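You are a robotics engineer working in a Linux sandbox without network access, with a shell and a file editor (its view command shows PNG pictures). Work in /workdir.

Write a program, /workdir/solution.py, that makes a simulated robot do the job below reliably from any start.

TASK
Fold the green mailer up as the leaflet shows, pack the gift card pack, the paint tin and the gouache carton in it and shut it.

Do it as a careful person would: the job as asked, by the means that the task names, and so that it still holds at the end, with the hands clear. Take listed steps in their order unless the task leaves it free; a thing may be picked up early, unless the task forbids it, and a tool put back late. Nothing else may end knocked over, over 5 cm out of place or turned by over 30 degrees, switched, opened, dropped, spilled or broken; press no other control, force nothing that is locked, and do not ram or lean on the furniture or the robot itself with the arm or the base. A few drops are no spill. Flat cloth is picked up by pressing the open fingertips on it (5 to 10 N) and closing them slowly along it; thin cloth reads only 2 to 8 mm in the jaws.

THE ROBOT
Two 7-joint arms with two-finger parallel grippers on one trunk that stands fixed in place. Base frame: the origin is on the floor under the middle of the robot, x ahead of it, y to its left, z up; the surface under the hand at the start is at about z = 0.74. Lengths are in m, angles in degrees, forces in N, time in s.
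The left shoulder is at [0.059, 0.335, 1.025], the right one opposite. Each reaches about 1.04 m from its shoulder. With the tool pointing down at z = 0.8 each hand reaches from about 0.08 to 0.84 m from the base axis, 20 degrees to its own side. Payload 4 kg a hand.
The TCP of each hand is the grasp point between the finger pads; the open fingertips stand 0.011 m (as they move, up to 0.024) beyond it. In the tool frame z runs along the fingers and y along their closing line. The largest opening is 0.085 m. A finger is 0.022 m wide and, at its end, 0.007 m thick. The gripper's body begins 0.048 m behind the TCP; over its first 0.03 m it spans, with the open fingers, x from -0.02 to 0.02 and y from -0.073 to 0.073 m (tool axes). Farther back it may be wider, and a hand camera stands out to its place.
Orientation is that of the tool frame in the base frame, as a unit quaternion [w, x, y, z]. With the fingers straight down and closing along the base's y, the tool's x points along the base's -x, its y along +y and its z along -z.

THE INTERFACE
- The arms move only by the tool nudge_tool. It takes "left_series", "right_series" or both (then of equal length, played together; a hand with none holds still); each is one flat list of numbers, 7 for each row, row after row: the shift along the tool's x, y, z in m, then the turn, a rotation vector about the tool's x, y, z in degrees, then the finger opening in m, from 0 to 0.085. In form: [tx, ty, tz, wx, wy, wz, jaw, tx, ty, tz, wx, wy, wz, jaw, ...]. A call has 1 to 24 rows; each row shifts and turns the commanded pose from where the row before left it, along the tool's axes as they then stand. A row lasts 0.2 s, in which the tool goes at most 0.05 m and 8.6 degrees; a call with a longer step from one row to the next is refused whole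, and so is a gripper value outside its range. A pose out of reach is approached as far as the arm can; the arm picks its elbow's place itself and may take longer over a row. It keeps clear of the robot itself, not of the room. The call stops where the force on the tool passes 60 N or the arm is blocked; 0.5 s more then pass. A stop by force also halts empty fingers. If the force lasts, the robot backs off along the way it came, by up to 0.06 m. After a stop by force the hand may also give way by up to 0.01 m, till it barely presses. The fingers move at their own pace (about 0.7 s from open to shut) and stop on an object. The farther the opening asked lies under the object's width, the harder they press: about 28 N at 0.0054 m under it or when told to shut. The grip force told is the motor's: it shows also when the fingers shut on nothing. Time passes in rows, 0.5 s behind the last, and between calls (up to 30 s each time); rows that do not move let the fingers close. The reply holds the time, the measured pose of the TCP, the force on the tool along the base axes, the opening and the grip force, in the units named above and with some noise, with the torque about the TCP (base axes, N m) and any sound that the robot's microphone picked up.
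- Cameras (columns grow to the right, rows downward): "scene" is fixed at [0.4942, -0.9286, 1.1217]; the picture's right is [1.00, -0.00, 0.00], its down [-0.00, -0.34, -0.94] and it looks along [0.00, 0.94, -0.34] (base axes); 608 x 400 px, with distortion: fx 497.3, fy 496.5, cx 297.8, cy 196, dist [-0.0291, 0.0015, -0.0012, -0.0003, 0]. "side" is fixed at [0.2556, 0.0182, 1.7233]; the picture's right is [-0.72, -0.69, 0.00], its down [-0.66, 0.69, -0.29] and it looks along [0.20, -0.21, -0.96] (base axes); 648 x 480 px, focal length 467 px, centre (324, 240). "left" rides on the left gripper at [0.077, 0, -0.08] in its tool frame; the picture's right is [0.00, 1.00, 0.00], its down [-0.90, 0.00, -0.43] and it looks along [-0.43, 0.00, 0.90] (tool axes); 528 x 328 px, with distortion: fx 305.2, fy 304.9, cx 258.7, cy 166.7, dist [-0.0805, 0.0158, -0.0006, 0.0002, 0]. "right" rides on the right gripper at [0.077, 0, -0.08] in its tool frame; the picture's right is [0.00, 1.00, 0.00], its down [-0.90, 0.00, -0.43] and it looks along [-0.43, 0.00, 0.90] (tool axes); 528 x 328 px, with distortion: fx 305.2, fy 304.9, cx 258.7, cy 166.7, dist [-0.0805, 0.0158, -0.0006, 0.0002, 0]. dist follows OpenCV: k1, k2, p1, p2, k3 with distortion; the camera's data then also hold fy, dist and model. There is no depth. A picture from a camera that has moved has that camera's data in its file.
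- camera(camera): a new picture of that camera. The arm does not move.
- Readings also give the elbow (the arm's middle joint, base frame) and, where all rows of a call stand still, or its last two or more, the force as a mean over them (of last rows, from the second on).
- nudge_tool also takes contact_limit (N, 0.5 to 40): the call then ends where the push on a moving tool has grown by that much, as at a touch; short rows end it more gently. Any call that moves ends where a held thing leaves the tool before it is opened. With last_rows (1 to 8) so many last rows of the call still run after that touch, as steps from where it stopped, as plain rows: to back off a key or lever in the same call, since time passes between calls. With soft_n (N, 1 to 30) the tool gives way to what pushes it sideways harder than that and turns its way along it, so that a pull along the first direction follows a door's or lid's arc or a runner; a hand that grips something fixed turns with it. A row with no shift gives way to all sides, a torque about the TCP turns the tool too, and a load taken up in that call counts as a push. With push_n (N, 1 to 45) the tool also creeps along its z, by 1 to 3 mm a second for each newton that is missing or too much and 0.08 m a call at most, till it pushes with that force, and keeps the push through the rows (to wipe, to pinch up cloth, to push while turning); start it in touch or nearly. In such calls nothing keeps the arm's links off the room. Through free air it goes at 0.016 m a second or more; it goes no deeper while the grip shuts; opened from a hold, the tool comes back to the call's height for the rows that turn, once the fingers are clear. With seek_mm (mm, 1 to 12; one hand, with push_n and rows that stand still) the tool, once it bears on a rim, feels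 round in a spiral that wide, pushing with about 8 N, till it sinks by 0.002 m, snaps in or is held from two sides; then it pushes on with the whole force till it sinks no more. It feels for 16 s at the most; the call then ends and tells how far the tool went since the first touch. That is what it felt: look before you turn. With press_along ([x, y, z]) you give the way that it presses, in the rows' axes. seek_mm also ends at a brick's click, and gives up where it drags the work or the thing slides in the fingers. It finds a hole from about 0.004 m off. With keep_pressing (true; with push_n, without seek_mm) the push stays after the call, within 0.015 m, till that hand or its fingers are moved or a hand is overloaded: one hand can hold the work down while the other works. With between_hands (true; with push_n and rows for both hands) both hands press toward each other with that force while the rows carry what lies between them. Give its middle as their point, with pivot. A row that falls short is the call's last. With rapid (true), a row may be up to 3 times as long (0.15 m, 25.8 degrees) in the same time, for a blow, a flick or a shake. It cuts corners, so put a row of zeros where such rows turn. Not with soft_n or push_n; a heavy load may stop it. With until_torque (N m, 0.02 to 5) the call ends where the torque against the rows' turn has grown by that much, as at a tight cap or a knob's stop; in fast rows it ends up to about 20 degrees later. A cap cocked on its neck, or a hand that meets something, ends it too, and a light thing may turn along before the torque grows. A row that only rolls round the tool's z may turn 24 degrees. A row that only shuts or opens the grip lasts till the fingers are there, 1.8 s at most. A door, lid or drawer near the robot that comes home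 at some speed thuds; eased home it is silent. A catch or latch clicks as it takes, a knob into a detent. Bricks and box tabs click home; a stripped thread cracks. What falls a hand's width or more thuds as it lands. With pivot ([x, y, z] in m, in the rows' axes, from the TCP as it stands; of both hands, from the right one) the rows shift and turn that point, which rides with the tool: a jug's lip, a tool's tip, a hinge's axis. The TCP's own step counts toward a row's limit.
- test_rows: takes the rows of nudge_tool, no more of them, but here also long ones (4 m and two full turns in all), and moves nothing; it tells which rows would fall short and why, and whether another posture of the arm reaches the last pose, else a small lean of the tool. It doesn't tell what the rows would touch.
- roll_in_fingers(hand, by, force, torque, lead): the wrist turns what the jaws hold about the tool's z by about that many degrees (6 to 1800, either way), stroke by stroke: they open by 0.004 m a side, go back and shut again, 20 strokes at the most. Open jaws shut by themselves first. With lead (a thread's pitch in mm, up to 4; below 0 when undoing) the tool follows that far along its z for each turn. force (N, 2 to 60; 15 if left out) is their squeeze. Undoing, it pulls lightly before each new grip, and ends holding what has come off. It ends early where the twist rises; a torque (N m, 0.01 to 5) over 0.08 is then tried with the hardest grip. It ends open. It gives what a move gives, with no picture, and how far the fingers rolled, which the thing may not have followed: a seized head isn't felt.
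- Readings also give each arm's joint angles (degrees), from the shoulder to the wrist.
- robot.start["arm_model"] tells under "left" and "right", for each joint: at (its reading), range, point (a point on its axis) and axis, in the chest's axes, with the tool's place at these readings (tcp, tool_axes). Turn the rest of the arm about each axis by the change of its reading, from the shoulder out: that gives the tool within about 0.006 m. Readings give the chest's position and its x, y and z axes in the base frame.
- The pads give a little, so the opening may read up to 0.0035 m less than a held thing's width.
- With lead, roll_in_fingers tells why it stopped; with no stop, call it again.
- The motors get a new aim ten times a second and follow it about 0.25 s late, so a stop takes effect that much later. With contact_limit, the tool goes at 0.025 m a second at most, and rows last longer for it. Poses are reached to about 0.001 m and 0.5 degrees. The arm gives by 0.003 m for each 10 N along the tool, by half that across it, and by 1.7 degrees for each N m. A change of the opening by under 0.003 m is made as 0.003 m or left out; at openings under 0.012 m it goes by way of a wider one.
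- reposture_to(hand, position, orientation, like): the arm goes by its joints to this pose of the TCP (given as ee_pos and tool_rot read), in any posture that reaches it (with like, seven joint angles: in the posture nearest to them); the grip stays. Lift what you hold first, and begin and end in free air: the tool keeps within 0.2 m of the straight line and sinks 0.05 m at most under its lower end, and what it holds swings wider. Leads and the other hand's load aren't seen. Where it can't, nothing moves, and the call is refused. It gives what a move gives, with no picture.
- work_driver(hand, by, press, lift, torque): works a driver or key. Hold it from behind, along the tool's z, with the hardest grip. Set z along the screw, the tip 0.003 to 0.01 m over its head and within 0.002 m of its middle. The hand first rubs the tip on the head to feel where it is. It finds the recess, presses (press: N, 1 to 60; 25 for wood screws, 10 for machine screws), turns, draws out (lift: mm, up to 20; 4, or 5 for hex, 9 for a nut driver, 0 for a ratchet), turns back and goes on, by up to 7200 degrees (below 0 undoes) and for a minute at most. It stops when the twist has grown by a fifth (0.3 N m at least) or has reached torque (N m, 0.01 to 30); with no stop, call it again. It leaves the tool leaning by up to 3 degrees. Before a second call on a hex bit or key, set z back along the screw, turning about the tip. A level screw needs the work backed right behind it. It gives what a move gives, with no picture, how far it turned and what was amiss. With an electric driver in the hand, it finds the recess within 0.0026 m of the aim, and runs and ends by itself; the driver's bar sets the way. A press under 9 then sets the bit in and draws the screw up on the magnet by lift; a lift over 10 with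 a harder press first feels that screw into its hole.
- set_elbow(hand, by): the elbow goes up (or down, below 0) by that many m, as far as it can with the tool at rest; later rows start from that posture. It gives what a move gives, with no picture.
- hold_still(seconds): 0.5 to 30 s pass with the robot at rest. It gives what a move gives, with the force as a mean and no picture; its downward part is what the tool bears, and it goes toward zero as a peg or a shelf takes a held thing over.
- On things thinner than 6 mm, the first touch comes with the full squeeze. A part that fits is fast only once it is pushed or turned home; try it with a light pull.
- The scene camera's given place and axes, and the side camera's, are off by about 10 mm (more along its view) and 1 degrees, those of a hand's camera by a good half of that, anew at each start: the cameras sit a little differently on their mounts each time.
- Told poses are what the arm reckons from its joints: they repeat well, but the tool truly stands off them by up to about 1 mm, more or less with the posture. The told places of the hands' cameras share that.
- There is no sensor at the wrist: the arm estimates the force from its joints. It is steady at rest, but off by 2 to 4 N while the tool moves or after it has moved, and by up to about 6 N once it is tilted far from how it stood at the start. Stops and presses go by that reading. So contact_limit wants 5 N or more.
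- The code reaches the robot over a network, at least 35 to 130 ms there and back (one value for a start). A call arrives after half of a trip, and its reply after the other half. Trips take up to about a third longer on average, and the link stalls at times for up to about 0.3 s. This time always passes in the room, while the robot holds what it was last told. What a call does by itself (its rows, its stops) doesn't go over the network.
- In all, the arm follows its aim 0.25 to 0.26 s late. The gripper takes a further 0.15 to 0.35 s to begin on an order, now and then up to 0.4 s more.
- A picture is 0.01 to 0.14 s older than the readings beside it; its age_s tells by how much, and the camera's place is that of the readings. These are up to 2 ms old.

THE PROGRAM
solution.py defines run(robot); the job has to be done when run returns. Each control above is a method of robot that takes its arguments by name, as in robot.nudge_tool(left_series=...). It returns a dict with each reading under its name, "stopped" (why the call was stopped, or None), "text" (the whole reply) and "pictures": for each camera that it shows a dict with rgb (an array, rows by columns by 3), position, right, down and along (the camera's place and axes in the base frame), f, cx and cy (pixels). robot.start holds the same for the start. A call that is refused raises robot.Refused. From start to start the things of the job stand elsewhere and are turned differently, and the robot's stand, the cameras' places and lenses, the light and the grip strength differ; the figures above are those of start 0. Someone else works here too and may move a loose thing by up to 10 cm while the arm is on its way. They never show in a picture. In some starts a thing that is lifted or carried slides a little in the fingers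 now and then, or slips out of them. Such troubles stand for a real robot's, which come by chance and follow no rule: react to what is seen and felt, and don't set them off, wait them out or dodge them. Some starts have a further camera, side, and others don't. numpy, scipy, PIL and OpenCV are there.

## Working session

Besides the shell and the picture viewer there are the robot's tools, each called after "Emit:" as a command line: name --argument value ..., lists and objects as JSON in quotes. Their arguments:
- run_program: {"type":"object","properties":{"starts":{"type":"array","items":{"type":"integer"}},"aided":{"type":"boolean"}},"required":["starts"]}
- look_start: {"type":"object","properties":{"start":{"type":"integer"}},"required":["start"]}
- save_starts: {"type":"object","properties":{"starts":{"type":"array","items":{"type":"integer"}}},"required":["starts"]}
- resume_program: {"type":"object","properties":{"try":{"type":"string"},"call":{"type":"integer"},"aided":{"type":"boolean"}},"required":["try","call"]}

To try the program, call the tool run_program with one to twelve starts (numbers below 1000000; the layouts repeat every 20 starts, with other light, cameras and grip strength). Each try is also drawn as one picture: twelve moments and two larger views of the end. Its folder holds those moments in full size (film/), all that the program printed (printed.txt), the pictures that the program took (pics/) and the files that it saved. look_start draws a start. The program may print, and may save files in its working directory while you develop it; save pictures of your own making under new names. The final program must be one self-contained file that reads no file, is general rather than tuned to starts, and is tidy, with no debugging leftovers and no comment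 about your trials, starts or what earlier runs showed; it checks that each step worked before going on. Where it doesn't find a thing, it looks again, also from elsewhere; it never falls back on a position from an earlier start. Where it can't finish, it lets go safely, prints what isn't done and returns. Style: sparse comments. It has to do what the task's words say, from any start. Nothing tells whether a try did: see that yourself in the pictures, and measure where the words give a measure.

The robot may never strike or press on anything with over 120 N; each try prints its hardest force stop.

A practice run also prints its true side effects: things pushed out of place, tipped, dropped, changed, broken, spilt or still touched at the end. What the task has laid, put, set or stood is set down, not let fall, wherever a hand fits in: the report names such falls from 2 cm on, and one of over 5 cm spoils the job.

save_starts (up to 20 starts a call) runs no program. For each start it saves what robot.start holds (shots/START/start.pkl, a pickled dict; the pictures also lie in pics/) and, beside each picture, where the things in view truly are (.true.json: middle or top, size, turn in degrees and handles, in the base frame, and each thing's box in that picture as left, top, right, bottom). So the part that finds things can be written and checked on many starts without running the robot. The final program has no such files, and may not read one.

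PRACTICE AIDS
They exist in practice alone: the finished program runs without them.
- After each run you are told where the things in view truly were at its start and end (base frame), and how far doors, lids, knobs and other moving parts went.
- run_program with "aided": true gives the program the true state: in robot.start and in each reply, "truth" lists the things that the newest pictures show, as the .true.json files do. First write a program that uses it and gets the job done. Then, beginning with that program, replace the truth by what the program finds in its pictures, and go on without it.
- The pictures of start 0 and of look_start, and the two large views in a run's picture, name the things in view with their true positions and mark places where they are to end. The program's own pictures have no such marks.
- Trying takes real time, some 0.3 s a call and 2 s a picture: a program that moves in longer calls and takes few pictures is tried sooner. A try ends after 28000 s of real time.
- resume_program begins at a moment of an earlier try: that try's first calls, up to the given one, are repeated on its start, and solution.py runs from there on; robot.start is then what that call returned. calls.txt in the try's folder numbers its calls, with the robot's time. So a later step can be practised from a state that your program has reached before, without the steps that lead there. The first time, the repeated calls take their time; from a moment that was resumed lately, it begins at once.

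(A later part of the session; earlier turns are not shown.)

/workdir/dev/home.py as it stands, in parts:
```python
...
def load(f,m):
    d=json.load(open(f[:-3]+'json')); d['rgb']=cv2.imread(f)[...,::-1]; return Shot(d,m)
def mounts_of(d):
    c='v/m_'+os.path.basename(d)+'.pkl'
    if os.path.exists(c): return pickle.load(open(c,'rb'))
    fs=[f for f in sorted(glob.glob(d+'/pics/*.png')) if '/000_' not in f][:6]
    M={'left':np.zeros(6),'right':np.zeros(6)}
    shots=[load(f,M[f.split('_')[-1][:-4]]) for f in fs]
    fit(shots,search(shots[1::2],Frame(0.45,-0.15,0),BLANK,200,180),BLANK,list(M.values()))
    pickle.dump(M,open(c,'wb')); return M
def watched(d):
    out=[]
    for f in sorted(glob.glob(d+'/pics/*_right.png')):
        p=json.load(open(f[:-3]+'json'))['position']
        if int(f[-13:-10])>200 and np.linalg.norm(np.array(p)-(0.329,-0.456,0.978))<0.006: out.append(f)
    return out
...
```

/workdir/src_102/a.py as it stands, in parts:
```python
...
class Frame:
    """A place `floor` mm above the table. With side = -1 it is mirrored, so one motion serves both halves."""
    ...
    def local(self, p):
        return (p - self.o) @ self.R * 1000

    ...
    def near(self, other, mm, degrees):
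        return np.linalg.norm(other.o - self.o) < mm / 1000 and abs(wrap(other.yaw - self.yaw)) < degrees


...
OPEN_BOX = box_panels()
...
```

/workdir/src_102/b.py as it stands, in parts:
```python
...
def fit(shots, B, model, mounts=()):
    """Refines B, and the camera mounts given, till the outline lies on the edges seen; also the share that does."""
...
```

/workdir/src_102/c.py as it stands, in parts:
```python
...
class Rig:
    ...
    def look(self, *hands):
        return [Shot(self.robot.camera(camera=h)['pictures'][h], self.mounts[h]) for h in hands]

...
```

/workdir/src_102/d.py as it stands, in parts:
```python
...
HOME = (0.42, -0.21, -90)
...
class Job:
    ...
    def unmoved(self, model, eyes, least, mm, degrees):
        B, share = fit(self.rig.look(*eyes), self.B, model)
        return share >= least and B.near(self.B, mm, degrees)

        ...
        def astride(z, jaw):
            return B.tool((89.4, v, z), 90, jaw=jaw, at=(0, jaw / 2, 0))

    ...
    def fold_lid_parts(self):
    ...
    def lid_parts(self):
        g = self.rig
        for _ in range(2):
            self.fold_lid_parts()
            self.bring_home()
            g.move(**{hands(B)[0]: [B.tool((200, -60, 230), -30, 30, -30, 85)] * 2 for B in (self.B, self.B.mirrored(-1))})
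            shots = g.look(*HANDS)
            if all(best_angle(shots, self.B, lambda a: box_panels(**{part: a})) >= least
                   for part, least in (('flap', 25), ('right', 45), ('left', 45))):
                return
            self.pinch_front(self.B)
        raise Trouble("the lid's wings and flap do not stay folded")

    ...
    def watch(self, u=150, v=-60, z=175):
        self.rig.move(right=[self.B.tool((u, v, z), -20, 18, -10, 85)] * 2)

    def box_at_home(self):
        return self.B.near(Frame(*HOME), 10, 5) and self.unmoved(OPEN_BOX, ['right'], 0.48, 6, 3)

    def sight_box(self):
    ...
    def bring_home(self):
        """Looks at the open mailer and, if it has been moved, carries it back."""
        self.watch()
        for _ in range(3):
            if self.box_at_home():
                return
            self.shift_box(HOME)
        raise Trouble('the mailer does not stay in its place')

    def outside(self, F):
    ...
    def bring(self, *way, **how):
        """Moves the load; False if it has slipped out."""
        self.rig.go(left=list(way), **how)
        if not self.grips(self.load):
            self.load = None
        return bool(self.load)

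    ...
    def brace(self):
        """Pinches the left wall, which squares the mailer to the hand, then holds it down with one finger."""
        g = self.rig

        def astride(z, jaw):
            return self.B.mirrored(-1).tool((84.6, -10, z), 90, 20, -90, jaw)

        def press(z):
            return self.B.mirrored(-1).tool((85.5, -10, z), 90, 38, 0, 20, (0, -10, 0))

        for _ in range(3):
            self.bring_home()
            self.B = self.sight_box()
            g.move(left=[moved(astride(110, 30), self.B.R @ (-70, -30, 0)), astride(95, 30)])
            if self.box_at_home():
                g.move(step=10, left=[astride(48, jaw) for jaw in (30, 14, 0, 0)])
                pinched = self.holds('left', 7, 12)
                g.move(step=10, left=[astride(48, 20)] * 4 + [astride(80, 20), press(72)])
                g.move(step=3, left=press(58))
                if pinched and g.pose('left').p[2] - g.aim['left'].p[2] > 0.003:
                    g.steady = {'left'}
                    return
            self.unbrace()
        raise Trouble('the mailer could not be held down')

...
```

View /workdir/v/t.png

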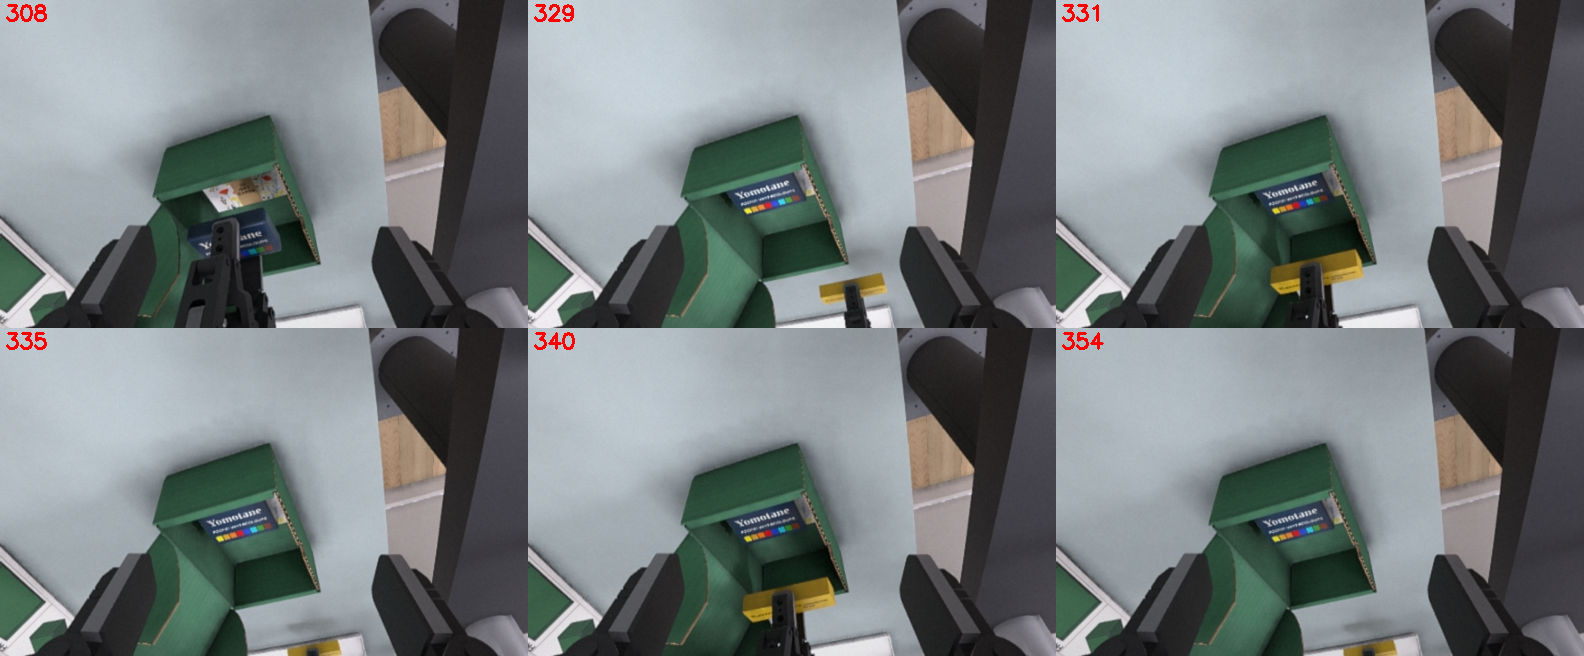

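```bash
cd /workdir && cat dev/fp.py | head -40; cat dev/home3.py; sed -n 1,88p src/b.py; sed -n 150,190p src/a.py
```

```text
import sys,glob,json,cv2,numpy as np,time
ns={}; exec(open('src/a.py').read()+open('src/b.py').read(),ns); globals().update(ns)
def load(f):
    d=json.load(open(f[:-3]+'json')); d['rgb']=cv2.imread(f)[...,::-1]; return Shot(d,np.zeros(6))
if __name__=='__main__':
  for run in sys.argv[1:]:
    d=glob.glob('runs/*'+run)[0]; fs=sorted(glob.glob(d+'/pics/*_left.png')); rs=sorted(glob.glob(d+'/pics/*_right.png'))
    edge=table_edge([load(f) for f in fs[1:4]+rs[1:4]]); print(run,'edge',edge)
    for f in fs[1:4]+[f for f in fs if int(f[-12:-9])>200]:
        s=load(f); c=np.array(s.data['position'])
        if c[2]<1.1: continue
        out=[]
        for it in (CARD,TIN,CARTON):
            F,m=find_item(s,it,(0.45,c[1]+0.077*np.sign(round(s.data['along'][1],1))),230,4,edge); out.append(f'{it.name[:4]} {m:.2f} {np.round(F.o[:2],2)}')
        print('  ',f[-12:-9],np.round(c[:2],2),*out)
import sys; sys.path.insert(0,'dev')
from home import *
def moved_shares(d):
    M=mounts_of(d); rng=np.random.default_rng(int(d[-3:])); out=[]
    for f in watched(d)[2:8:5]:
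        s=load(f,M['right'])
        for k in range(60):
            a=rng.choice([0,90,180,270,rng.uniform(0,360)]); r=rng.uniform(12,100)
            G=Frame(0.42+r*cosd(a)/1000,-0.21+r*sind(a)/1000,-90+rng.choice([0,rng.normal(0,8)]))
            B,q=fit([s],G,OPEN_BOX)
            if B.near(G,6,3): out.append((round(float(q),2),int(a),int(r)))
    return out
if __name__=='__main__':
    with Pool(4) as p: R=sum(p.map(moved_shares,[d for d in sorted(glob.glob('runs/084*')) if len(glob.glob(d+'/pics/*'))>60]),[])
    print(len(R),'of',11*120,sorted(R)[::-1][:15])
# ---------------------------------------------------------------- seeing

GREEN = 0.3


class Shot:
    """A hand camera's picture. `mount` corrects that camera's place (mm) and axes (degrees)."""

    def __init__(self, picture, mount):
        self.data, self.mount = picture, mount
        self.rgb = np.asarray(picture['rgb'], np.float32)
        r, g, b = np.moveaxis(cv2.GaussianBlur(self.rgb, (0, 0), 0.7), 2, 0)
        self.excess = g - (r + b) / 2
        self.green = np.log((g + 6) ** 2 / ((r + 6) * (b + 6))) * (g > r)

    def pixel(self, P, mount=None):
        c, m = self.data, self.mount if mount is None else mount
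        R = np.array([c['right'], c['down'], c['along']], float)
        d = (P - np.array(c['position']) - m[:3] @ R / 1000) @ (fromvec(m[3:]) @ R).T
        depth = np.maximum(d[..., 2], 1e-3)
        x, y = d[..., 0] / depth, d[..., 1] / depth
        r2 = np.minimum(x * x + y * y, 2)
        k1, k2, p1, p2, k3 = c.get('dist', [0] * 5)
        k = 1 + r2 * (k1 + r2 * (k2 + r2 * k3))
        return np.stack([c['f'] * (x * k + 2 * p1 * x * y + p2 * (r2 + 2 * x * x)) + c['cx'],
                         c.get('fy', c['f']) * (y * k + 2 * p2 * x * y + p1 * (r2 + 2 * y * y)) + c['cy']], -1)

    def inside(self, q, margin=1):
        return ((q >= margin) & (q < np.array(self.green.shape[::-1]) - margin)).all(-1)

    def plan(self, xs, ys, z=TABLE):
        """The picture as a map of the level z, rows along x and columns along y, and where it is valid."""
        q = self.pixel(np.stack(np.broadcast_arrays(xs[:, None], ys, z), -1)).astype(np.float32)
        return cv2.remap(self.rgb, q[..., 0], q[..., 1], cv2.INTER_LINEAR), self.inside(q)


def sample(image, q):
    return map_coordinates(image, [q[..., 1], q[..., 0]], order=1, mode='nearest')


def border(panel):
    """For each edge of the panel, points along it and its direction."""
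    return [(np.linspace(a, b, 2 + int(np.linalg.norm(b - a) / 6))[:-1], unit(b - a))
            for a, b in zip(panel, np.roll(panel, -1, 0))]


def silhouette(shot, B, model):
    cover = np.zeros(shot.green.shape, np.float32)
    for panel in model:
        q = shot.pixel(B.point(np.vstack([run for run, _ in border(panel)])))
        cv2.fillPoly(cover, [np.int32(np.clip(q, -3000, 3000) * 8)], 1, shift=3)
    return cover


def best_angle(shots, B, model_at):
    """The angle for which model_at(angle) agrees best with the green in the pictures."""
    return max(range(0, 130, 5),
               key=lambda a: sum((silhouette(s, B, model_at(a)) * ((s.green > GREEN) - 0.5)).sum() for s in shots))


def outline(shot, B, model):
    """Model points that lie on its outline in this picture, their pixels and the outward normals there."""
    cover = silhouette(shot, B, model)
    pts, ways = map(np.array, zip(*[(p, way) for panel in model for run, way in border(panel) for p in run[1:]]))
    q = shot.pixel(B.point(pts))
    t = shot.pixel(B.point(pts + ways)) - q
    n = t[:, ::-1] * [1, -1] / (np.linalg.norm(t, axis=1)[:, None] + 1e-9)
    ahead, behind = [sum(sample(cover, q + n * d) > 0.2 for d in ds) for ds in ((2.2, 4), (-2.2, -4))]
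    ok = shot.inside(q, 5) & (np.abs(ahead - behind) == 2)
    return pts[ok], q[ok], (n * np.sign(behind - ahead)[:, None])[ok]


def edges(shot, B, model, reach):
    """Where the green ends within `reach` pixels of the outline, and the number of places looked at."""
    pts, q, n = outline(shot, B, model)
    t, k = np.arange(-reach - 3, reach + 3.1, 0.5), np.arange(len(q))
    line = q[:, None] + n[:, None] * t[:, None]
    g = sample(shot.green, line)
    before, after = g[:, :-12], g[:, 12:]
    fall = (g[:, 4:-8] - g[:, 8:-4]) * (before > np.maximum(after + 0.25, GREEN)) * (after < GREEN)
    i = np.argmax(fall * (1 - 0.3 * np.abs(t[6:-6]) / reach), 1)
    window = sample(shot.excess, line)[k[:, None], i[:, None] + np.arange(13)]
    high, low = window[:, :2].mean(1, keepdims=True), window[:, -2:].mean(1, keepdims=True)
    q = q + n * (t[i] - 0.25 + np.clip((window - low) / np.maximum(high - low, 1), 0, 1).sum(1) / 2)[:, None]
    ok = (fall[k, i] > 0.08) & shot.inside(q, 4)
    return pts[ok], q[ok], n[ok], len(k)


def blank_outline():
    side = [(219.5, 48.7), (158, 51.4), (151.3, 51.5), (151.3, 55.5), (85, 55.5),
            (85, 56.5), (135, 56.5), (135, 98), (112, 113), (85, 115), (85, 117)]
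    half = [*arc(0, -117, 11, 90, 0), *[(u, -v) for u, v in side[::-1]], *side, (77, 117),
            *[(77 + u, 117 + v) for u, v in WING], (77, 221.5), *[(u, 221.5 + v) for u, v in FLAP]]
    return np.array([(u, v, THICK) for u, v in half] + [(-u, v, THICK) for u, v in half[:0:-1]])


def lid_way(angle):
    """From the lid's hinge toward its far edge; 0 is upright, 90 shut."""
    return np.array([0, -sind(angle), cosd(angle)])


def lid_panels(hinge, lid, flap, wings):
    out, face = lid_way(lid), lid_way(lid + 90)
    top = [hinge + u * X + s * out for u, s in ((77, 0), (77, LID_LENGTH), (-77, LID_LENGTH), (-77, 0))]
    tuck = [hinge + LID_LENGTH * out + side * u * X + s * lid_way(lid + flap) for side in (1, -1) for u, s in FLAP[::side]]
    return [top, tuck, *[[hinge + side * (77 + d * cosd(wing)) * X + s * out + d * sind(wing) * face for d, s in WING]
                         for side, wing in zip((1, -1), wings)]]


def box_panels(lid=-29, flap=48, right=98, left=98):
    base = np.array([(89.3, 55.3, 0), (-89.3, 55.3, 0), (-89.3, -55.3, 0), (89.3, -55.3, 0)])
    walls = [[a, b, b + 65.3 * Z, a + 65.3 * Z] for a, b in zip(base, np.roll(base, 1, 0))]
    return [np.array(panel) for panel in (base, *walls, *lid_panels(LID_HINGE, lid, flap, (right, left)))]


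def half_made(back):
    """The mailer with its sides still flat and its back wall at an angle."""
    foot = np.array([0, 54, HINGE])
    hinge = foot + 63 * lid_way(back - 90)
    flat = [(219, 52, 0), (-219, 52, 0), (-219, -52, 0), (219, -52, 0)]
    wall = [foot + 85 * X, foot - 85 * X, hinge - 85 * X, hinge + 85 * X]
    return [np.array(panel) for panel in (flat, wall, *lid_panels(hinge, max(back - 120, -90), 0, (0, 0)))]


BLANK = [blank_outline()]
OPEN_BOX = box_panels()
SHUT_BOX = box_panels(90, 90)
```

```bash
cd /workdir && cat dev/home.py; cat > dev/home4.py <<'E'
import sys; sys.path.insert(0,'dev')
from home import *
def one(d):
    M=mounts_of(d); out=[]
    for f in watched(d):
        s=load(f,M['right']); G=Frame(0.42,-0.21,-90)
        B,q=fit([s],G,OPEN_BOX)
        out.append(f"{f[-13:-10]}:{q:.2f}/{1000*np.linalg.norm(B.o-G.o):.1f}/{B.yaw+90:.1f}")
    return d[-3:]+' '+' '.join(out)
if __name__=='__main__':
    with Pool(4) as p: print('\n'.join(p.map(one,sorted(glob.glob('runs/102*')))))
E
python3 dev/home4.py
```

```text
import sys,glob,json,cv2,numpy as np,pickle,os
from multiprocessing import Pool
cv2.setNumThreads(1)
ns={}; exec(open('src/a.py').read()+open('src/b.py').read(),ns); globals().update(ns)
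def load(f,m):
    d=json.load(open(f[:-3]+'json')); d['rgb']=cv2.imread(f)[...,::-1]; return Shot(d,m)
def mounts_of(d):
    c='v/m_'+os.path.basename(d)+'.pkl'
    if os.path.exists(c): return pickle.load(open(c,'rb'))
    fs=[f for f in sorted(glob.glob(d+'/pics/*.png')) if '/000_' not in f][:6]
    M={'left':np.zeros(6),'right':np.zeros(6)}
    shots=[load(f,M[f.split('_')[-1][:-4]]) for f in fs]
    fit(shots,search(shots[1::2],Frame(0.45,-0.15,0),BLANK,200,180),BLANK,list(M.values()))
    pickle.dump(M,open(c,'wb')); return M
def watched(d):
    out=[]
    for f in sorted(glob.glob(d+'/pics/*_right.png')):
        p=json.load(open(f[:-3]+'json'))['position']
        if int(f[-13:-10])>200 and np.linalg.norm(np.array(p)-(0.329,-0.456,0.978))<0.006: out.append(f)
    return out
H=Frame(0.42,-0.21,-90)
def one(d):
    M=mounts_of(d); o=[]
    for f in watched(d)[:10]:
        B,s=fit([load(f,M['right'])],H,OPEN_BOX); e=H.local(B.o)
        o.append(f'{s:.2f}/{np.hypot(*e[:2]):.0f}/{abs(wrap(B.yaw-H.yaw)):.0f}')
    return d[-3:]+' '+' '.join(o)
if __name__=='__main__':
    with Pool(4) as p: print('\n'.join(p.map(one,[d for a in sys.argv[1:] for d in sorted(glob.glob('runs/'+a)) if len(glob.glob(d+'/pics/*'))>60])))
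170 225:0.83/1.8/0.2 231:0.85/1.5/0.2 245:0.85/1.7/0.2 247:0.78/1.8/0.2 267:0.85/1.6/0.2 269:0.79/1.7/0.2 289:0.84/1.6/0.2 291:0.74/2.7/0.1 301:0.85/1.6/0.2 303:0.85/1.5/0.2 306:0.85/1.5/0.2 328:0.74/3.1/0.0 329:0.75/2.9/0.0 334:0.75/3.7/-0.1 335:0.75/3.6/-0.1
171 239:0.85/2.5/-0.0 245:0.86/2.4/-0.1 280:0.85/2.6/-0.1 282:0.78/2.8/-0.0 302:0.85/2.7/-0.1 304:0.78/2.9/0.1 340:0.85/2.6/-0.1 342:0.74/3.6/-0.1 351:0.85/1.9/-0.0 353:0.85/1.9/-0.1 357:0.85/1.9/-0.0 379:0.76/1.7/0.0 380:0.75/1.7/0.1 384:0.77/2.2/0.0 385:0.76/2.2/-0.0
172 239:0.84/1.5/0.0 244:0.83/1.2/0.0 258:0.84/1.1/0.1 260:0.77/1.2/-0.1 280:0.84/1.3/0.0 282:0.77/1.2/-0.0 308:0.84/1.2/0.0 310:0.73/2.3/-0.1 319:0.84/1.1/0.1 321:0.84/1.1/-0.0 325:0.84/1.0/0.1 348:0.74/0.9/0.2 349:0.74/1.0/0.2 353:0.76/1.8/0.1 354:0.76/1.9/0.1
173 229:0.84/2.3/0.0 234:0.83/1.9/0.0 248:0.83/1.8/-0.0 250:0.77/2.1/-0.1 271:0.83/1.9/0.0 273:0.77/2.2/-0.0 293:0.83/2.0/0.0 295:0.73/3.1/-0.1 304:0.83/1.5/0.1 306:0.83/1.6/0.1 310:0.83/1.4/0.1 332:0.74/2.3/0.4 333:0.75/2.2/0.2 337:0.75/2.1/0.3 338:0.74/2.2/0.3
174 247:0.83/1.5/-0.1 252:0.83/1.1/-0.1 266:0.82/1.1/-0.1 268:0.77/1.2/-0.1 288:0.82/1.1/-0.0 290:0.77/1.6/-0.1 310:0.83/1.3/-0.1 312:0.74/2.4/-0.2 322:0.82/1.5/-0.1 324:0.82/1.5/-0.1 327:0.84/1.3/-0.0 349:0.71/2.3/0.3 350:0.72/2.1/0.3 354:0.73/2.4/0.2 355:0.73/2.4/0.2
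175 225:0.82/4.8/-0.1 231:0.83/4.9/-0.1 264:0.82/5.0/-0.0 266:0.73/5.2/0.0 306:0.82/4.8/-0.1 308:0.76/5.1/0.1 329:0.82/4.9/-0.1 331:0.70/6.2/-0.2 335:0.82/4.8/-0.1 338:0.82/4.9/-0.0 340:0.71/6.2/-0.2 345:0.82/4.8/-0.1 348:0.81/4.8/-0.1 350:0.71/6.0/-0.1 354:0.82/4.8/-0.1
176 246:0.81/2.3/-0.0 251:0.82/2.2/-0.1 265:0.83/2.1/-0.0 267:0.75/2.5/-0.1 287:0.82/2.3/0.0 289:0.76/2.1/0.0 309:0.83/2.2/0.0 312:0.72/3.0/-0.1 321:0.83/2.0/0.0 323:0.83/2.1/0.0 326:0.83/2.1/0.1 349:0.73/2.0/-0.1 350:0.74/1.7/0.0 354:0.75/2.4/-0.0 355:0.76/2.6/0.0
177 233:0.84/2.0/0.1 238:0.84/2.4/-0.0 252:0.85/2.5/0.1 254:0.78/2.4/0.1 274:0.85/2.3/0.0 276:0.79/2.4/0.1 297:0.85/2.4/0.1 299:0.74/3.7/-0.0 308:0.85/2.3/0.0 310:0.85/2.3/0.0 314:0.85/2.0/0.1 336:0.73/3.5/0.2 337:0.74/3.7/0.2 341:0.76/4.6/0.1 342:0.76/4.6/0.1
178 238:0.83/1.9/0.4 243:0.85/2.1/0.3 257:0.86/2.2/0.4 259:0.79/2.6/0.4 279:0.86/2.1/0.3 281:0.79/2.3/0.3 301:0.86/2.2/0.3 303:0.74/3.6/0.2 313:0.86/2.1/0.4 315:0.85/2.1/0.4 318:0.86/2.1/0.4 341:0.74/2.3/0.5 342:0.72/2.4/0.6 346:0.76/2.6/0.5 347:0.76/2.5/0.6
179 226:0.83/2.6/-0.0 232:0.83/3.3/-0.2 246:0.82/3.1/-0.1 248:0.76/3.4/-0.1 268:0.83/3.1/-0.1 270:0.76/3.4/-0.1 290:0.83/3.0/-0.1 292:0.72/4.3/-0.2 302:0.83/3.1/-0.0 304:0.83/3.0/-0.1 307:0.83/3.1/-0.1 329:0.73/3.0/-0.1 330:0.73/3.2/-0.0 334:0.75/3.9/-0.0 335:0.74/3.9/-0.0
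180 244:0.85/2.3/-0.0 249:0.84/2.0/0.0 263:0.83/2.2/-0.0 265:0.78/2.2/0.1 285:0.84/2.2/-0.0 287:0.79/2.2/0.1 327:0.84/2.1/-0.1 329:0.74/3.4/-0.1 338:0.85/2.0/0.0 340:0.84/2.0/-0.0 343:0.85/1.9/0.1 366:0.75/1.4/-0.2 367:0.75/1.3/-0.2 371:0.76/2.6/-0.1 372:0.76/2.5/-0.1
265 241:0.83/3.0/-0.5 247:0.83/2.4/-0.3 260:0.82/2.4/-0.4 263:0.76/2.6/-0.3 283:0.83/2.5/-0.4 285:0.76/2.6/-0.3 305:0.83/2.4/-0.3 307:0.71/3.8/-0.5 317:0.83/2.5/-0.4 319:0.83/2.5/-0.3 322:0.83/2.3/-0.2 345:0.72/4.0/-0.3 346:0.73/4.2/-0.2 350:0.73/4.5/-0.2 351:0.73/4.6/-0.2
```

```bash
cd /workdir && cat src/debug.py | head -70; cat mk.py; ls runs | wc -l; ls runs | awk -F_ '{print $1}' | uniq -c | awk '$1>2{printf "%s:%s ",$2,$1}'; grep -l "mailer" runs/0[5-9]*/printed.txt | wc -l; wc -l runs/0[5-9]*/printed.txt | awk '$1>60' | head -60
```

```text
# ======== development trace (not part of the final program)
import sys as _sys, re as _re, pickle as _pickle, copy as _copy
np.set_printoptions(suppress=True, linewidth=200)
RESUME = None
class _D:
    job = None; T = {}; fresh = {}; n = 0; log = {}; dry = False; tol = 4
def _p(o, loud=False):
    o = _re.sub(r'\[ ', '[', _re.sub(' +', ' ', o))
    if _D.dry or loud: print(o)
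    if not _D.dry:
        with open('trace.txt', 'a') as f: f.write(o + '\n')
def _where():
    f = _sys._getframe(1); out = []
    while f:
        if isinstance(f.f_locals.get('self'), Job) and not f.f_code.co_name.startswith(('_', '<', 'unmoved', 'box_at', 'watch', 'spot')) and f.f_code.co_name != 'bring': out.append(f'{f.f_code.co_name}:{f.f_lineno}')
        f = f.f_back
    return out[0] if out else ''
def _truth():
    m = _D.T.get('green mailer'); B = _D.job.B
    if not m or B is None: return ''
    e = B.local(np.array(m['centre']))
    o = f"| box {e[0]:.0f},{e[1]:.0f},{wrap(m['yaw']-B.yaw):.0f}" + (f" tilt {m['tilt']}" if m.get('tilt') else '') + ' '
    return o + ' '.join(''.join(w[0] for w in k.split()) + f"={t['now']:.0f}" for k, t in sorted(_D.fresh.items()) if 'now' in t and abs(t['now']) > 1.5 and not (abs(t['now']-90) < _D.tol and ('wall' in k or 'ear' in k)))
def _goods():
    B = _D.job.B
    return ' '.join(f"{it.name[:4]} {np.round(B.local(np.array(t['centre']))).astype(int)} {wrap(t['yaw']-B.yaw):.0f} {t.get('tilt')}" for it in (CARD,TIN,CARTON) for t in [_D.T.get(it.name)] if t)
class _Spy:
    def __init__(s, robot): s.r = robot; s.start = robot.start; s.Refused = robot.Refused; s.take(robot.start); _D.dry = type(robot).__name__ == 'Fake'
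    def take(s, r):
        if r.get('truth'):
            _D.fresh = {t['name'].replace('green mailer ', ''): t for t in r['truth']}; _D.T.update(_D.fresh)
        return r
    def __getattr__(s, k):
        def call(**kw):
            _D.n += 1; r = s.take(getattr(s.r, k)(**kw))
            if k == 'nudge_tool':
                notes = [l[:150] for l in r['text'].split('\n') if not _re.match(r'(left_|right_|time|chest|stops so far|(left|right) joints allow)', l) and 'as was asked' not in l]
                if notes: _p(f'   NOTE {_D.n} {notes}')
            return r
        return call
def _keep():
    j = _D.job; g = j.rig
    if _D.dry: return
    st = dict(cmd={h: (p.tolist(), R.tolist(), float(w)) for h, (p, R, w) in g.cmd.items()}, aim={h: (p.tolist(), R.tolist(), float(w)) for h, (p, R, w) in g.aim.items()},
              steady=list(g.steady), mounts={h: m.tolist() for h, m in g.mounts.items()}, B=j.B and [float(x) for x in (*j.B.o[:2], j.B.yaw)], edge=j.edge and float(j.edge))
    _D.log[round(g.last['time'], 1)] = dict(state=st, start={**{k: v for k, v in g.last.items() if k != 'pictures'}, 'truth': list(_D.T.values()), 'pictures': {}})
    if _D.n % 10 == 0 or _D.n < 0: _dump()
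def _dump():
    if not _D.dry: _pickle.dump(_D.log, open('log.pkl', 'wb'))
_go = Rig.go
def _spy_go(self, *a, **kw):
    r = _go(self, *a, **kw); B = _D.job.B or Frame(0, 0, 0)
    o = f"[{_D.n}] t={self.last['time']:.1f} {_where()}"
    for h in HANDS:
        if h in kw or h in self.steady:
            p, R, w = self.pose(h); F = self.force(h) @ B.R; e = (p - self.aim[h].p) @ B.R * 1000
            o += f" | {h[0]}" + (f" {np.round(B.local(p + R[:, 2] * tip_reach(w))).astype(int)}" if h in kw else '') + (f" e={np.round(e).astype(int)}" if np.abs(e).max() > 2.5 else '') + (f" F={np.round(F).astype(int)}" if np.abs(F).max() > 4.5 else '') + (f" T={np.round(np.array(self.last[h + '_ft_torque']) @ R, 2)}" if r and 'grasp' in o else '') + f" w={w*1000:.1f}"
    if self.last['left_elbow'][1] > 0.42: o += f" ELBOW {self.last['left_elbow'][1]:.2f}"
    _p(o + ' ' + (_goods() if any(k in o for k in ('approach', 'drag', 'pick', 'bring_over', 'pack', 'grasp', 'set_down', 'look_in', 'reseat')) else _truth())); _keep()
    return r
Rig.go = _spy_go
_fit = fit
def fit(shots, B, model, mounts=()):
    F, q = _fit(shots, B, model, mounts); m = _D.T.get('green mailer')
    _p(f"   FIT {_where()} share {q:.2f} shift {np.round(B.local(F.o)[:2], 1)} {wrap(F.yaw-B.yaw):.1f}" + (f" truth-fit {np.round(F.local(np.array(m['centre']))[:2], 1)} {wrap(m['yaw']-F.yaw):.1f}" if m else '') + (f" {np.round(mounts, 1).tolist()}" if len(mounts) else ''))
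    return F, q
_find = find_item
def find_item(shot, item, *a):
#!/usr/bin/env python3
"""mk.py final | mk.py dbg [-x extra.py] [-r rundir time first_step]"""
import sys,pickle,glob,os
a=sys.argv[1:]
src=''.join(open(f'src/{k}.py').read() for k in 'abcd')
if a[0]!='final':
    dbg=open('src/debug.py').read()
    if '-x' in a: dbg=dbg.replace('#EXTRA',open(a[a.index('-x')+1]).read())
    if '-r' in a:
        run,t,first=a[a.index('-r')+1:][:3]; d=glob.glob(f'runs/*{run}')[0]; t=float(t)
        calls=[l.split() for l in open(d+'/calls.txt')]
        c=min([c for c in calls if c[3]=='nudge_tool'],key=lambda c:abs(float(c[1])-t)); print('try',os.path.basename(d),'call',c[0],c[1])
        L=pickle.load(open(d+'/log.pkl','rb')); k=min(L,key=lambda k:abs(k-float(c[1]))); assert abs(k-float(c[1]))<0.5,k
        import re
        names=re.findall(r'job\.(\w+)\)',src[src.index('def run('):src.index('for i, (_, step)')])
        dbg=dbg.replace('RESUME = None','RESUME = '+repr(L[k]['state'])).replace('SKIP = ()','SKIP = '+repr(names[:names.index(first)]))
        pickle.dump(L[k]['start'],open('v/resume.pkl','wb'))
    src+=dbg
open('solution.py','w').write(src)
228
044:10 045:10 046:3 047:4 052:4 054:8 055:6 058:4 066:8 067:6 068:7 069:7 074:4 079:10 080:10 084:12 093:3 094:12 095:12 102:12 111
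  355 total
```

```bash
cd /workdir && ls runs/*/trace.txt | wc -l; for f in runs/0[4-9]*/trace.txt; do l=$(grep -m1 -E "FIT (bring_home|lid_parts|pack_all)" $f); [ -n "$l" ] && echo "$(echo $f | cut -d/ -f2) $(echo $l | sed 's/FIT [a-z_:0-9]* //')"; done | head -70
```

```text
70
053_start9 share 0.56 shift [-1.4 1.3] -0.8 truth-fit [1.4 -1.3] 0.8
054_start20 share 0.52 shift [-0.1 2. ] -1.4 truth-fit [1.1 -2. ] 1.4
054_start21 share 0.56 shift [-1.8 0.5] -0.5 truth-fit [1.8 -0.5] 0.5
054_start22 share 0.52 shift [-2. 0.1] -0.9 truth-fit [1. -1.1] 0.9
054_start24 share 0.62 shift [-0.8 1. ] -0.2 truth-fit [1.9 -0.9] 0.2
054_start25 share 0.55 shift [-0.5 1.7] -1.1 truth-fit [1.6 -0.7] 1.1
054_start26 share 0.55 shift [-1.2 0.9] -0.2 truth-fit [1.2 -0.9] 0.2
054_start27 share 0.59 shift [-2.2 -0.4] -0.1 truth-fit [0.2 -0.6] 0.1
055_start23 share 0.82 shift [-2.7 -0.4] 0.2 truth-fit [2.7 -0.6] -0.2
055_start27 share 0.85 shift [-2.8 1. ] -0.0 truth-fit [0.8 -1. ] 0.0
055_start28 share 0.85 shift [-0.3 0.9] 0.2 truth-fit [1.3 0.1] -0.2
055_start29 share 0.82 shift [-2.3 1.7] 0.1 truth-fit [1.3 -1.7] -0.1
055_start30 share 0.67 shift [-3.3 2. ] -1.5 truth-fit [3.3 -0.9] 1.5
055_start31 share 0.87 shift [-0.8 1.2] 0.2 truth-fit [0.8 -2.2] -0.2
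058_start32 share 0.84 shift [-0.6 1.8] -0.2 truth-fit [1.6 -0.8] 0.2
058_start33 share 0.80 shift [-1.2 0.7] -0.0 truth-fit [2.2 -0.7] 0.0
058_start34 share 0.86 shift [-1.6 1.2] -0.1 truth-fit [1.6 -1.2] 0.1
058_start35 share 0.86 shift [-1.5 0.6] 0.2 truth-fit [1.5 -0.6] -0.2
059_start29 share 0.83 shift [-2.1 1.5] 0.2 truth-fit [1.1 -1.5] -0.2
060_start29 share 0.83 shift [-2.1 1.5] 0.2 truth-fit [1.1 -1.5] -0.2
061_start29 share 0.00 shift [-8.9 -11.2] 5.7 truth-fit [22.1 73.4] 30.8
062_start29 share 0.85 shift [-5.1 1.1] 0.2 truth-fit [1.1 -1.2] -0.2
063_start29 share 0.83 shift [-2.1 1.5] 0.2 truth-fit [1.1 -1.5] -0.2
064_start29 share 0.82 shift [-2.1 1.6] 0.2 truth-fit [1.1 -1.6] -0.2
065_start29 share 0.81 shift [-1.8 1.6] 0.2 truth-fit [0.8 -1.6] -0.2
066_start27 share 0.86 shift [-0.9 0.5] 0.0 truth-fit [0.9 -1.5] -0.0
066_start3 share 0.65 shift [-3.4 1.2] -1.5 truth-fit [2.4 -1.2] 1.5
066_start36 share 0.82 shift [-1.4 1.3] 0.1 truth-fit [1.4 -0.3] -0.1
066_start37 share 0.81 shift [-3.4 0.2] -0.0 truth-fit [2.4 -0.2] 0.0
066_start38 share 0.87 shift [-3.5 1.8] -0.1 truth-fit [3.5 -1.8] 0.1
066_start39 share 0.79 shift [-0.5 0.8] 0.2 truth-fit [2.5 0.2] -0.2
066_start43 share 0.67 shift [-2.5 2.1] -1.9 truth-fit [2.5 -2. ] 1.9
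066_start9 share 0.84 shift [-1.5 1.3] 0.5 truth-fit [1.5 -1.4] -0.5
070_start29 share 0.83 shift [-2.1 1.5] 0.2 truth-fit [1.1 -1.5] -0.2
071_start29 share 0.83 shift [-2.1 1.5] 0.2 truth-fit [1.1 -1.5] -0.2
072_start29 share 0.83 shift [-2.1 1.5] 0.2 truth-fit [1.1 -1.5] -0.2
073_start29 share 0.83 shift [-2.1 1.5] 0.2 truth-fit [1.1 -1.5] -0.2
074_start100 share 0.83 shift [-1.7 1.6] -0.1 truth-fit [1.7 -0.6] 0.1
074_start103 share 0.81 shift [0.2 0.7] 0.2 truth-fit [0.7 -1.7] -0.2
074_start117 share 0.81 shift [-1.7 0.8] 0.0 truth-fit [2.7 -1.8] -0.0
074_start118 share 0.81 shift [-3.3 0.3] 0.1 truth-fit [3.3 -0.3] -0.1
075_start29 share 0.84 shift [-2.1 1.4] 0.3 truth-fit [1.1 -1.5] -0.3
076_start29 share 0.83 shift [-2.1 1.5] 0.2 truth-fit [1.1 -1.5] -0.2
077_start29 share 0.83 shift [-2.1 1.5] 0.2 truth-fit [1.1 -1.5] -0.2
096_start265 share 0.82 shift [-1. 1.5] -0.3 truth-fit [3. -0.5] 0.3
097_start265 share 0.82 shift [-0.9 1.5] -0.3 truth-fit [2.9 -0.5] 0.3
098_start258 share 0.86 shift [-3.5 1. ] -0.2 truth-fit [2.5 -1. ] 0.2
099_start258 share 0.86 shift [-3.5 0.9] -0.2 truth-fit [2.5 -0.9] 0.2
```

```bash
cd /workdir && python3 - <<'E'
import re
b=open('src/b.py').read()
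b=b.replace("""        self.data, self.mount = picture, mount
""","""        self.data, self.mount = picture, mount
        self.axes = np.array([picture['right'], picture['down'], picture['along']], float)
""")
b=b.replace("""        c, m = self.data, self.mount if mount is None else mount
        R = np.array([c['right'], c['down'], c['along']], float)
""","""        c, R, m = self.data, self.axes, self.mount if mount is None else mount
""")
open('src/b.py','w').write(b)
d=open('src/d.py').read()
d=d.replace("""            self.fold_lid_parts()
            self.bring_home()
""","""            self.fold_lid_parts()
            self.zero_camera()
            self.bring_home()
""")
d=d.replace("""    def box_at_home(self):
        return self.B.near(Frame(*HOME), 10, 5) and self.unmoved(OPEN_BOX, ['right'], 0.48, 6, 3)
""","""    def zero_camera(self):
        \"\"\"The hand has just set the mailer down, so a small offset that the right camera sees is its own.\"\"\"
        self.watch()
        shot = self.rig.look('right')[0]
        B, share = fit([shot], self.B, OPEN_BOX)
        if share > 0.65 and B.near(self.B, 8, 3):
            shot.mount[:3] += 1000 * shot.axes @ (self.B.o - B.o)

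    def box_at_home(self, slack=0):
        return self.B.near(Frame(*HOME), 10, 5) and self.unmoved(OPEN_BOX, ['right'], 0.48, 5 + slack, 3 + slack / 3)
""")
d=d.replace("""            if self.box_at_home():
                if not self.bring(*way[1:]):
                    return False
                if self.box_at_home():
""","""            if self.box_at_home(1):
                if not self.bring(*way[1:]):
                    return False
                if self.box_at_home(3):
""")
d=d.replace("""astride(95, 30)])
            if self.box_at_home():""","""astride(95, 30)])
            if self.box_at_home(1):""")
open('src/d.py','w').write(d)
E
diff -r src src_102 | head -60; grep -n "def near" -A4 src/a.py; grep -n "def look" -A10 src/c.py
cat > dev/home5.py <<'E'
import sys; sys.path.insert(0,'dev')
from home import *
def one(d):
    M=mounts_of(d); out=[]; G=Frame(0.42,-0.21,-90); W=watched(d)
    if not W: return d
    s=load(W[0],M['right']); B,q=fit([s],G,OPEN_BOX); e0=np.round(G.local(B.o)[:2],1)
    if q>0.65 and B.near(G,8,3): s.mount[:3]+=1000*s.axes@(G.o-B.o)
    for f in W[:11]:
        B,q=fit([load(f,M['right'])],G,OPEN_BOX)
        out.append(f"{1000*np.linalg.norm(B.o-G.o):.1f}")
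    return d[-3:]+f' {e0} '+' '.join(out)
if __name__=='__main__':
    with Pool(4) as p: print('\n'.join(p.map(one,sorted(glob.glob('runs/102*')+glob.glob('runs/09[45]*')))))
E
python3 dev/home5.py
```

```text
diff -r src/b.py src_102/b.py
11d10
<         self.axes = np.array([picture['right'], picture['down'], picture['along']], float)
18c17,18
<         c, R, m = self.data, self.axes, self.mount if mount is None else mount
---
>         c, m = self.data, self.mount if mount is None else mount
>         R = np.array([c['right'], c['down'], c['along']], float)
diff -r src/d.py src_102/d.py
399d398
<             self.zero_camera()
414,423c413,414
<     def zero_camera(self):
<         """The hand has just set the mailer down, so a small offset that the right camera sees is its own."""
<         self.watch()
<         shot = self.rig.look('right')[0]
<         B, share = fit([shot], self.B, OPEN_BOX)
<         if share > 0.65 and B.near(self.B, 8, 3):
<             shot.mount[:3] += 1000 * shot.axes @ (self.B.o - B.o)
< 
<     def box_at_home(self, slack=0):
<         return self.B.near(Frame(*HOME), 10, 5) and self.unmoved(OPEN_BOX, ['right'], 0.48, 5 + slack, 3 + slack / 3)
---
>     def box_at_home(self):
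>         return self.B.near(Frame(*HOME), 10, 5) and self.unmoved(OPEN_BOX, ['right'], 0.48, 6, 3)
578c569
<             if self.box_at_home(1):
---
>             if self.box_at_home():
581c572
<                 if self.box_at_home(3):
---
>                 if self.box_at_home():
682c673
<             if self.box_at_home(1):
---
>             if self.box_at_home():
126:    def near(self, other, mm, degrees):
127-        return np.linalg.norm(other.o - self.o) < mm / 1000 and abs(wrap(other.yaw - self.yaw)) < degrees
128-
129-
130-def upright(x, y, z, az):
23:    def look(self, *hands):
24-        return [Shot(self.robot.camera(camera=h)['pictures'][h], self.mounts[h]) for h in hands]
25-
26-    def posture(self, hand, pose, joints):
27-        """Takes the arm to the pose in a posture like `joints`.
28-
29-        A flipped shoulder first gets the elbow right above it, or that would swing out into the room.
30-        """
31-        *xyz, w = Rotation.from_matrix(pose.R).as_quat().tolist()
32-        for again in (False, True, True):
33-            if again or self.last[hand + '_joint angles'][1] < 0:
145 [-1.9  0.3] 0.0 0.6 0.7 0.6 4.5 4.3 4.5 3.4 1.3 1.4 1.4
146 [-3.6  0.9] 0.0 0.7 0.9 0.7 4.8 4.4 4.7 3.7 1.2 1.0 1.3
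150 [-3.  2.] 0.0 0.3 0.3 0.2 3.2 2.8 3.1 2.3 1.0 1.1 1.1
151 [-1.5  1.1] 0.0 0.3 0.5 0.5 2.3 2.0 2.3 1.4 1.7 1.7 1.5
152 [-3.5  2.4] 0.0 0.3 0.4 0.2 4.2 4.1 4.2 3.2 1.3 1.3 1.4
153 [-1.3  1. ] 0.0 0.2 0.1 0.4 3.1 3.0 3.2 2.6 0.4 0.4 0.5
154 [-1.3  0.4] 0.0 0.3 0.5 0.4 1.0 0.8 1.0 0.6 0.4 0.3 0.4
155 [-1.7  0.7] 0.0 0.4 0.3 0.5 2.2 2.1 2.2 1.5 1.2 1.3 1.1
156 [-2.6  0.8] 0.0 0.4 0.2 0.2 4.0 3.8 4.1 3.2 0.9 0.8 0.8
157 [-0.7  1.9] 0.0 0.4 0.3 0.3 2.3 2.0 2.2 1.6 2.5 2.5 2.4
158 [-1.4  0.4] 0.0 0.5 0.5 0.4 2.2 2.1 2.2 0.8 1.7 1.7 1.6
159 [-2.4  1.5] 0.0 0.5 0.6 0.6 3.2 2.8 3.0 2.3 1.0 1.0 1.2
160 [-2.2  0.6] 0.0 0.5 0.4 0.7 5.1 5.0 5.0 4.0 1.7 1.6 1.8
161 [-3.4  1. ] 0.0 0.4 0.3 0.3 3.0 3.1 3.2 2.2 1.3 1.3 1.5
162 [-2.1  0.1] 0.0 0.0 0.0 0.1 3.6 3.4 3.7 2.7 0.2 0.2 0.2
163 [-2.9  0.6] 0.0 0.3 0.3 0.4 2.1 1.9 2.1 1.4 1.1 1.1 1.1
164 [ 0.6 -0.4] 0.0 0.5 0.6 0.8 1.0 0.9 1.1 0.5 2.4 2.3 2.3
167 [-1.1  0.4] 0.0 0.5 0.5 0.5 2.5 2.3 2.5 1.6 0.4 0.4 0.4
168 [-3.7  2. ] 0.0 0.4 0.4 0.7 3.5 3.4 3.6 2.8 0.3 0.3 0.5
169 [-2.7  1.6] 0.0 0.1 0.1 0.3 4.4 4.0 4.3 3.3 2.5 2.5 2.4
207 [-2.   1.8] 0.0 0.3 0.1 0.2 3.4 3.3 3.4 2.4 0.8 0.8 0.9
235 [-3.1  0.5] 0.0 0.3 0.1 0.1 3.6 3.6 3.8 3.0 1.3 1.3 1.3
258 [-3.7  1.2] 0.0 0.4 0.1 0.4 2.1 2.1 2.4 1.0 2.3 2.3 2.5
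265 [-1.   1.7] 0.0 0.5
170 [-1.7  0.6] 0.0 0.4 0.3 0.3 0.4 0.3 0.3 0.9 0.4 0.4 0.4
171 [-2.5 -0.1] 0.0 0.3 0.4 0.5 0.6 0.6 0.4 1.5 0.9 0.9 0.9
172 [-1.3  0.6] 0.0 0.3 0.4 0.4 0.2 0.4 0.3 0.8 0.4 0.4 0.5
173 [-2.1  1. ] 0.0 0.5 0.5 0.4 0.5 0.3 0.4 0.8 1.1 0.9 1.2
174 [-0.8  1.3] 0.0 0.5 0.4 0.3 0.5 0.1 0.2 0.9 0.5 0.4 0.6
175 [-4.7  0.9] 0.0 0.1 0.2 0.4 0.1 0.3 0.2 1.5 0.1 0.1 1.5
176 [-2.2  0.6] 0.0 0.3 0.3 0.4 0.2 0.4 0.3 0.9 0.3 0.3 0.4
177 [-2.   0.5] 0.0 0.4 0.4 0.4 0.3 0.4 0.4 1.7 0.3 0.3 0.2
178 [-1.8  0.4] 0.0 0.4 0.3 0.7 0.2 0.4 0.3 1.7 0.3 0.2 0.2
179 [-2.4  1.2] 0.0 0.8 0.5 0.8 0.6 0.8 0.5 1.6 0.6 0.5 0.6
180 [-1.6  1.6] 0.0 0.3 0.2 0.1 0.4 0.3 0.3 1.1 0.4 0.3 0.5
265 [-2.2  2. ] 0.0 0.6 0.5 0.4 0.5 0.4 0.6 0.9 0.5 0.5 0.7
```

```bash
cd /workdir && ./mk.py final && awk 'length>125' solution.py; python3 -c "import ast;ast.parse(open('solution.py').read())" && cp solution.py solution_103.py && rm -rf src_103 && cp -r src src_103
```

```text
(no output)
```

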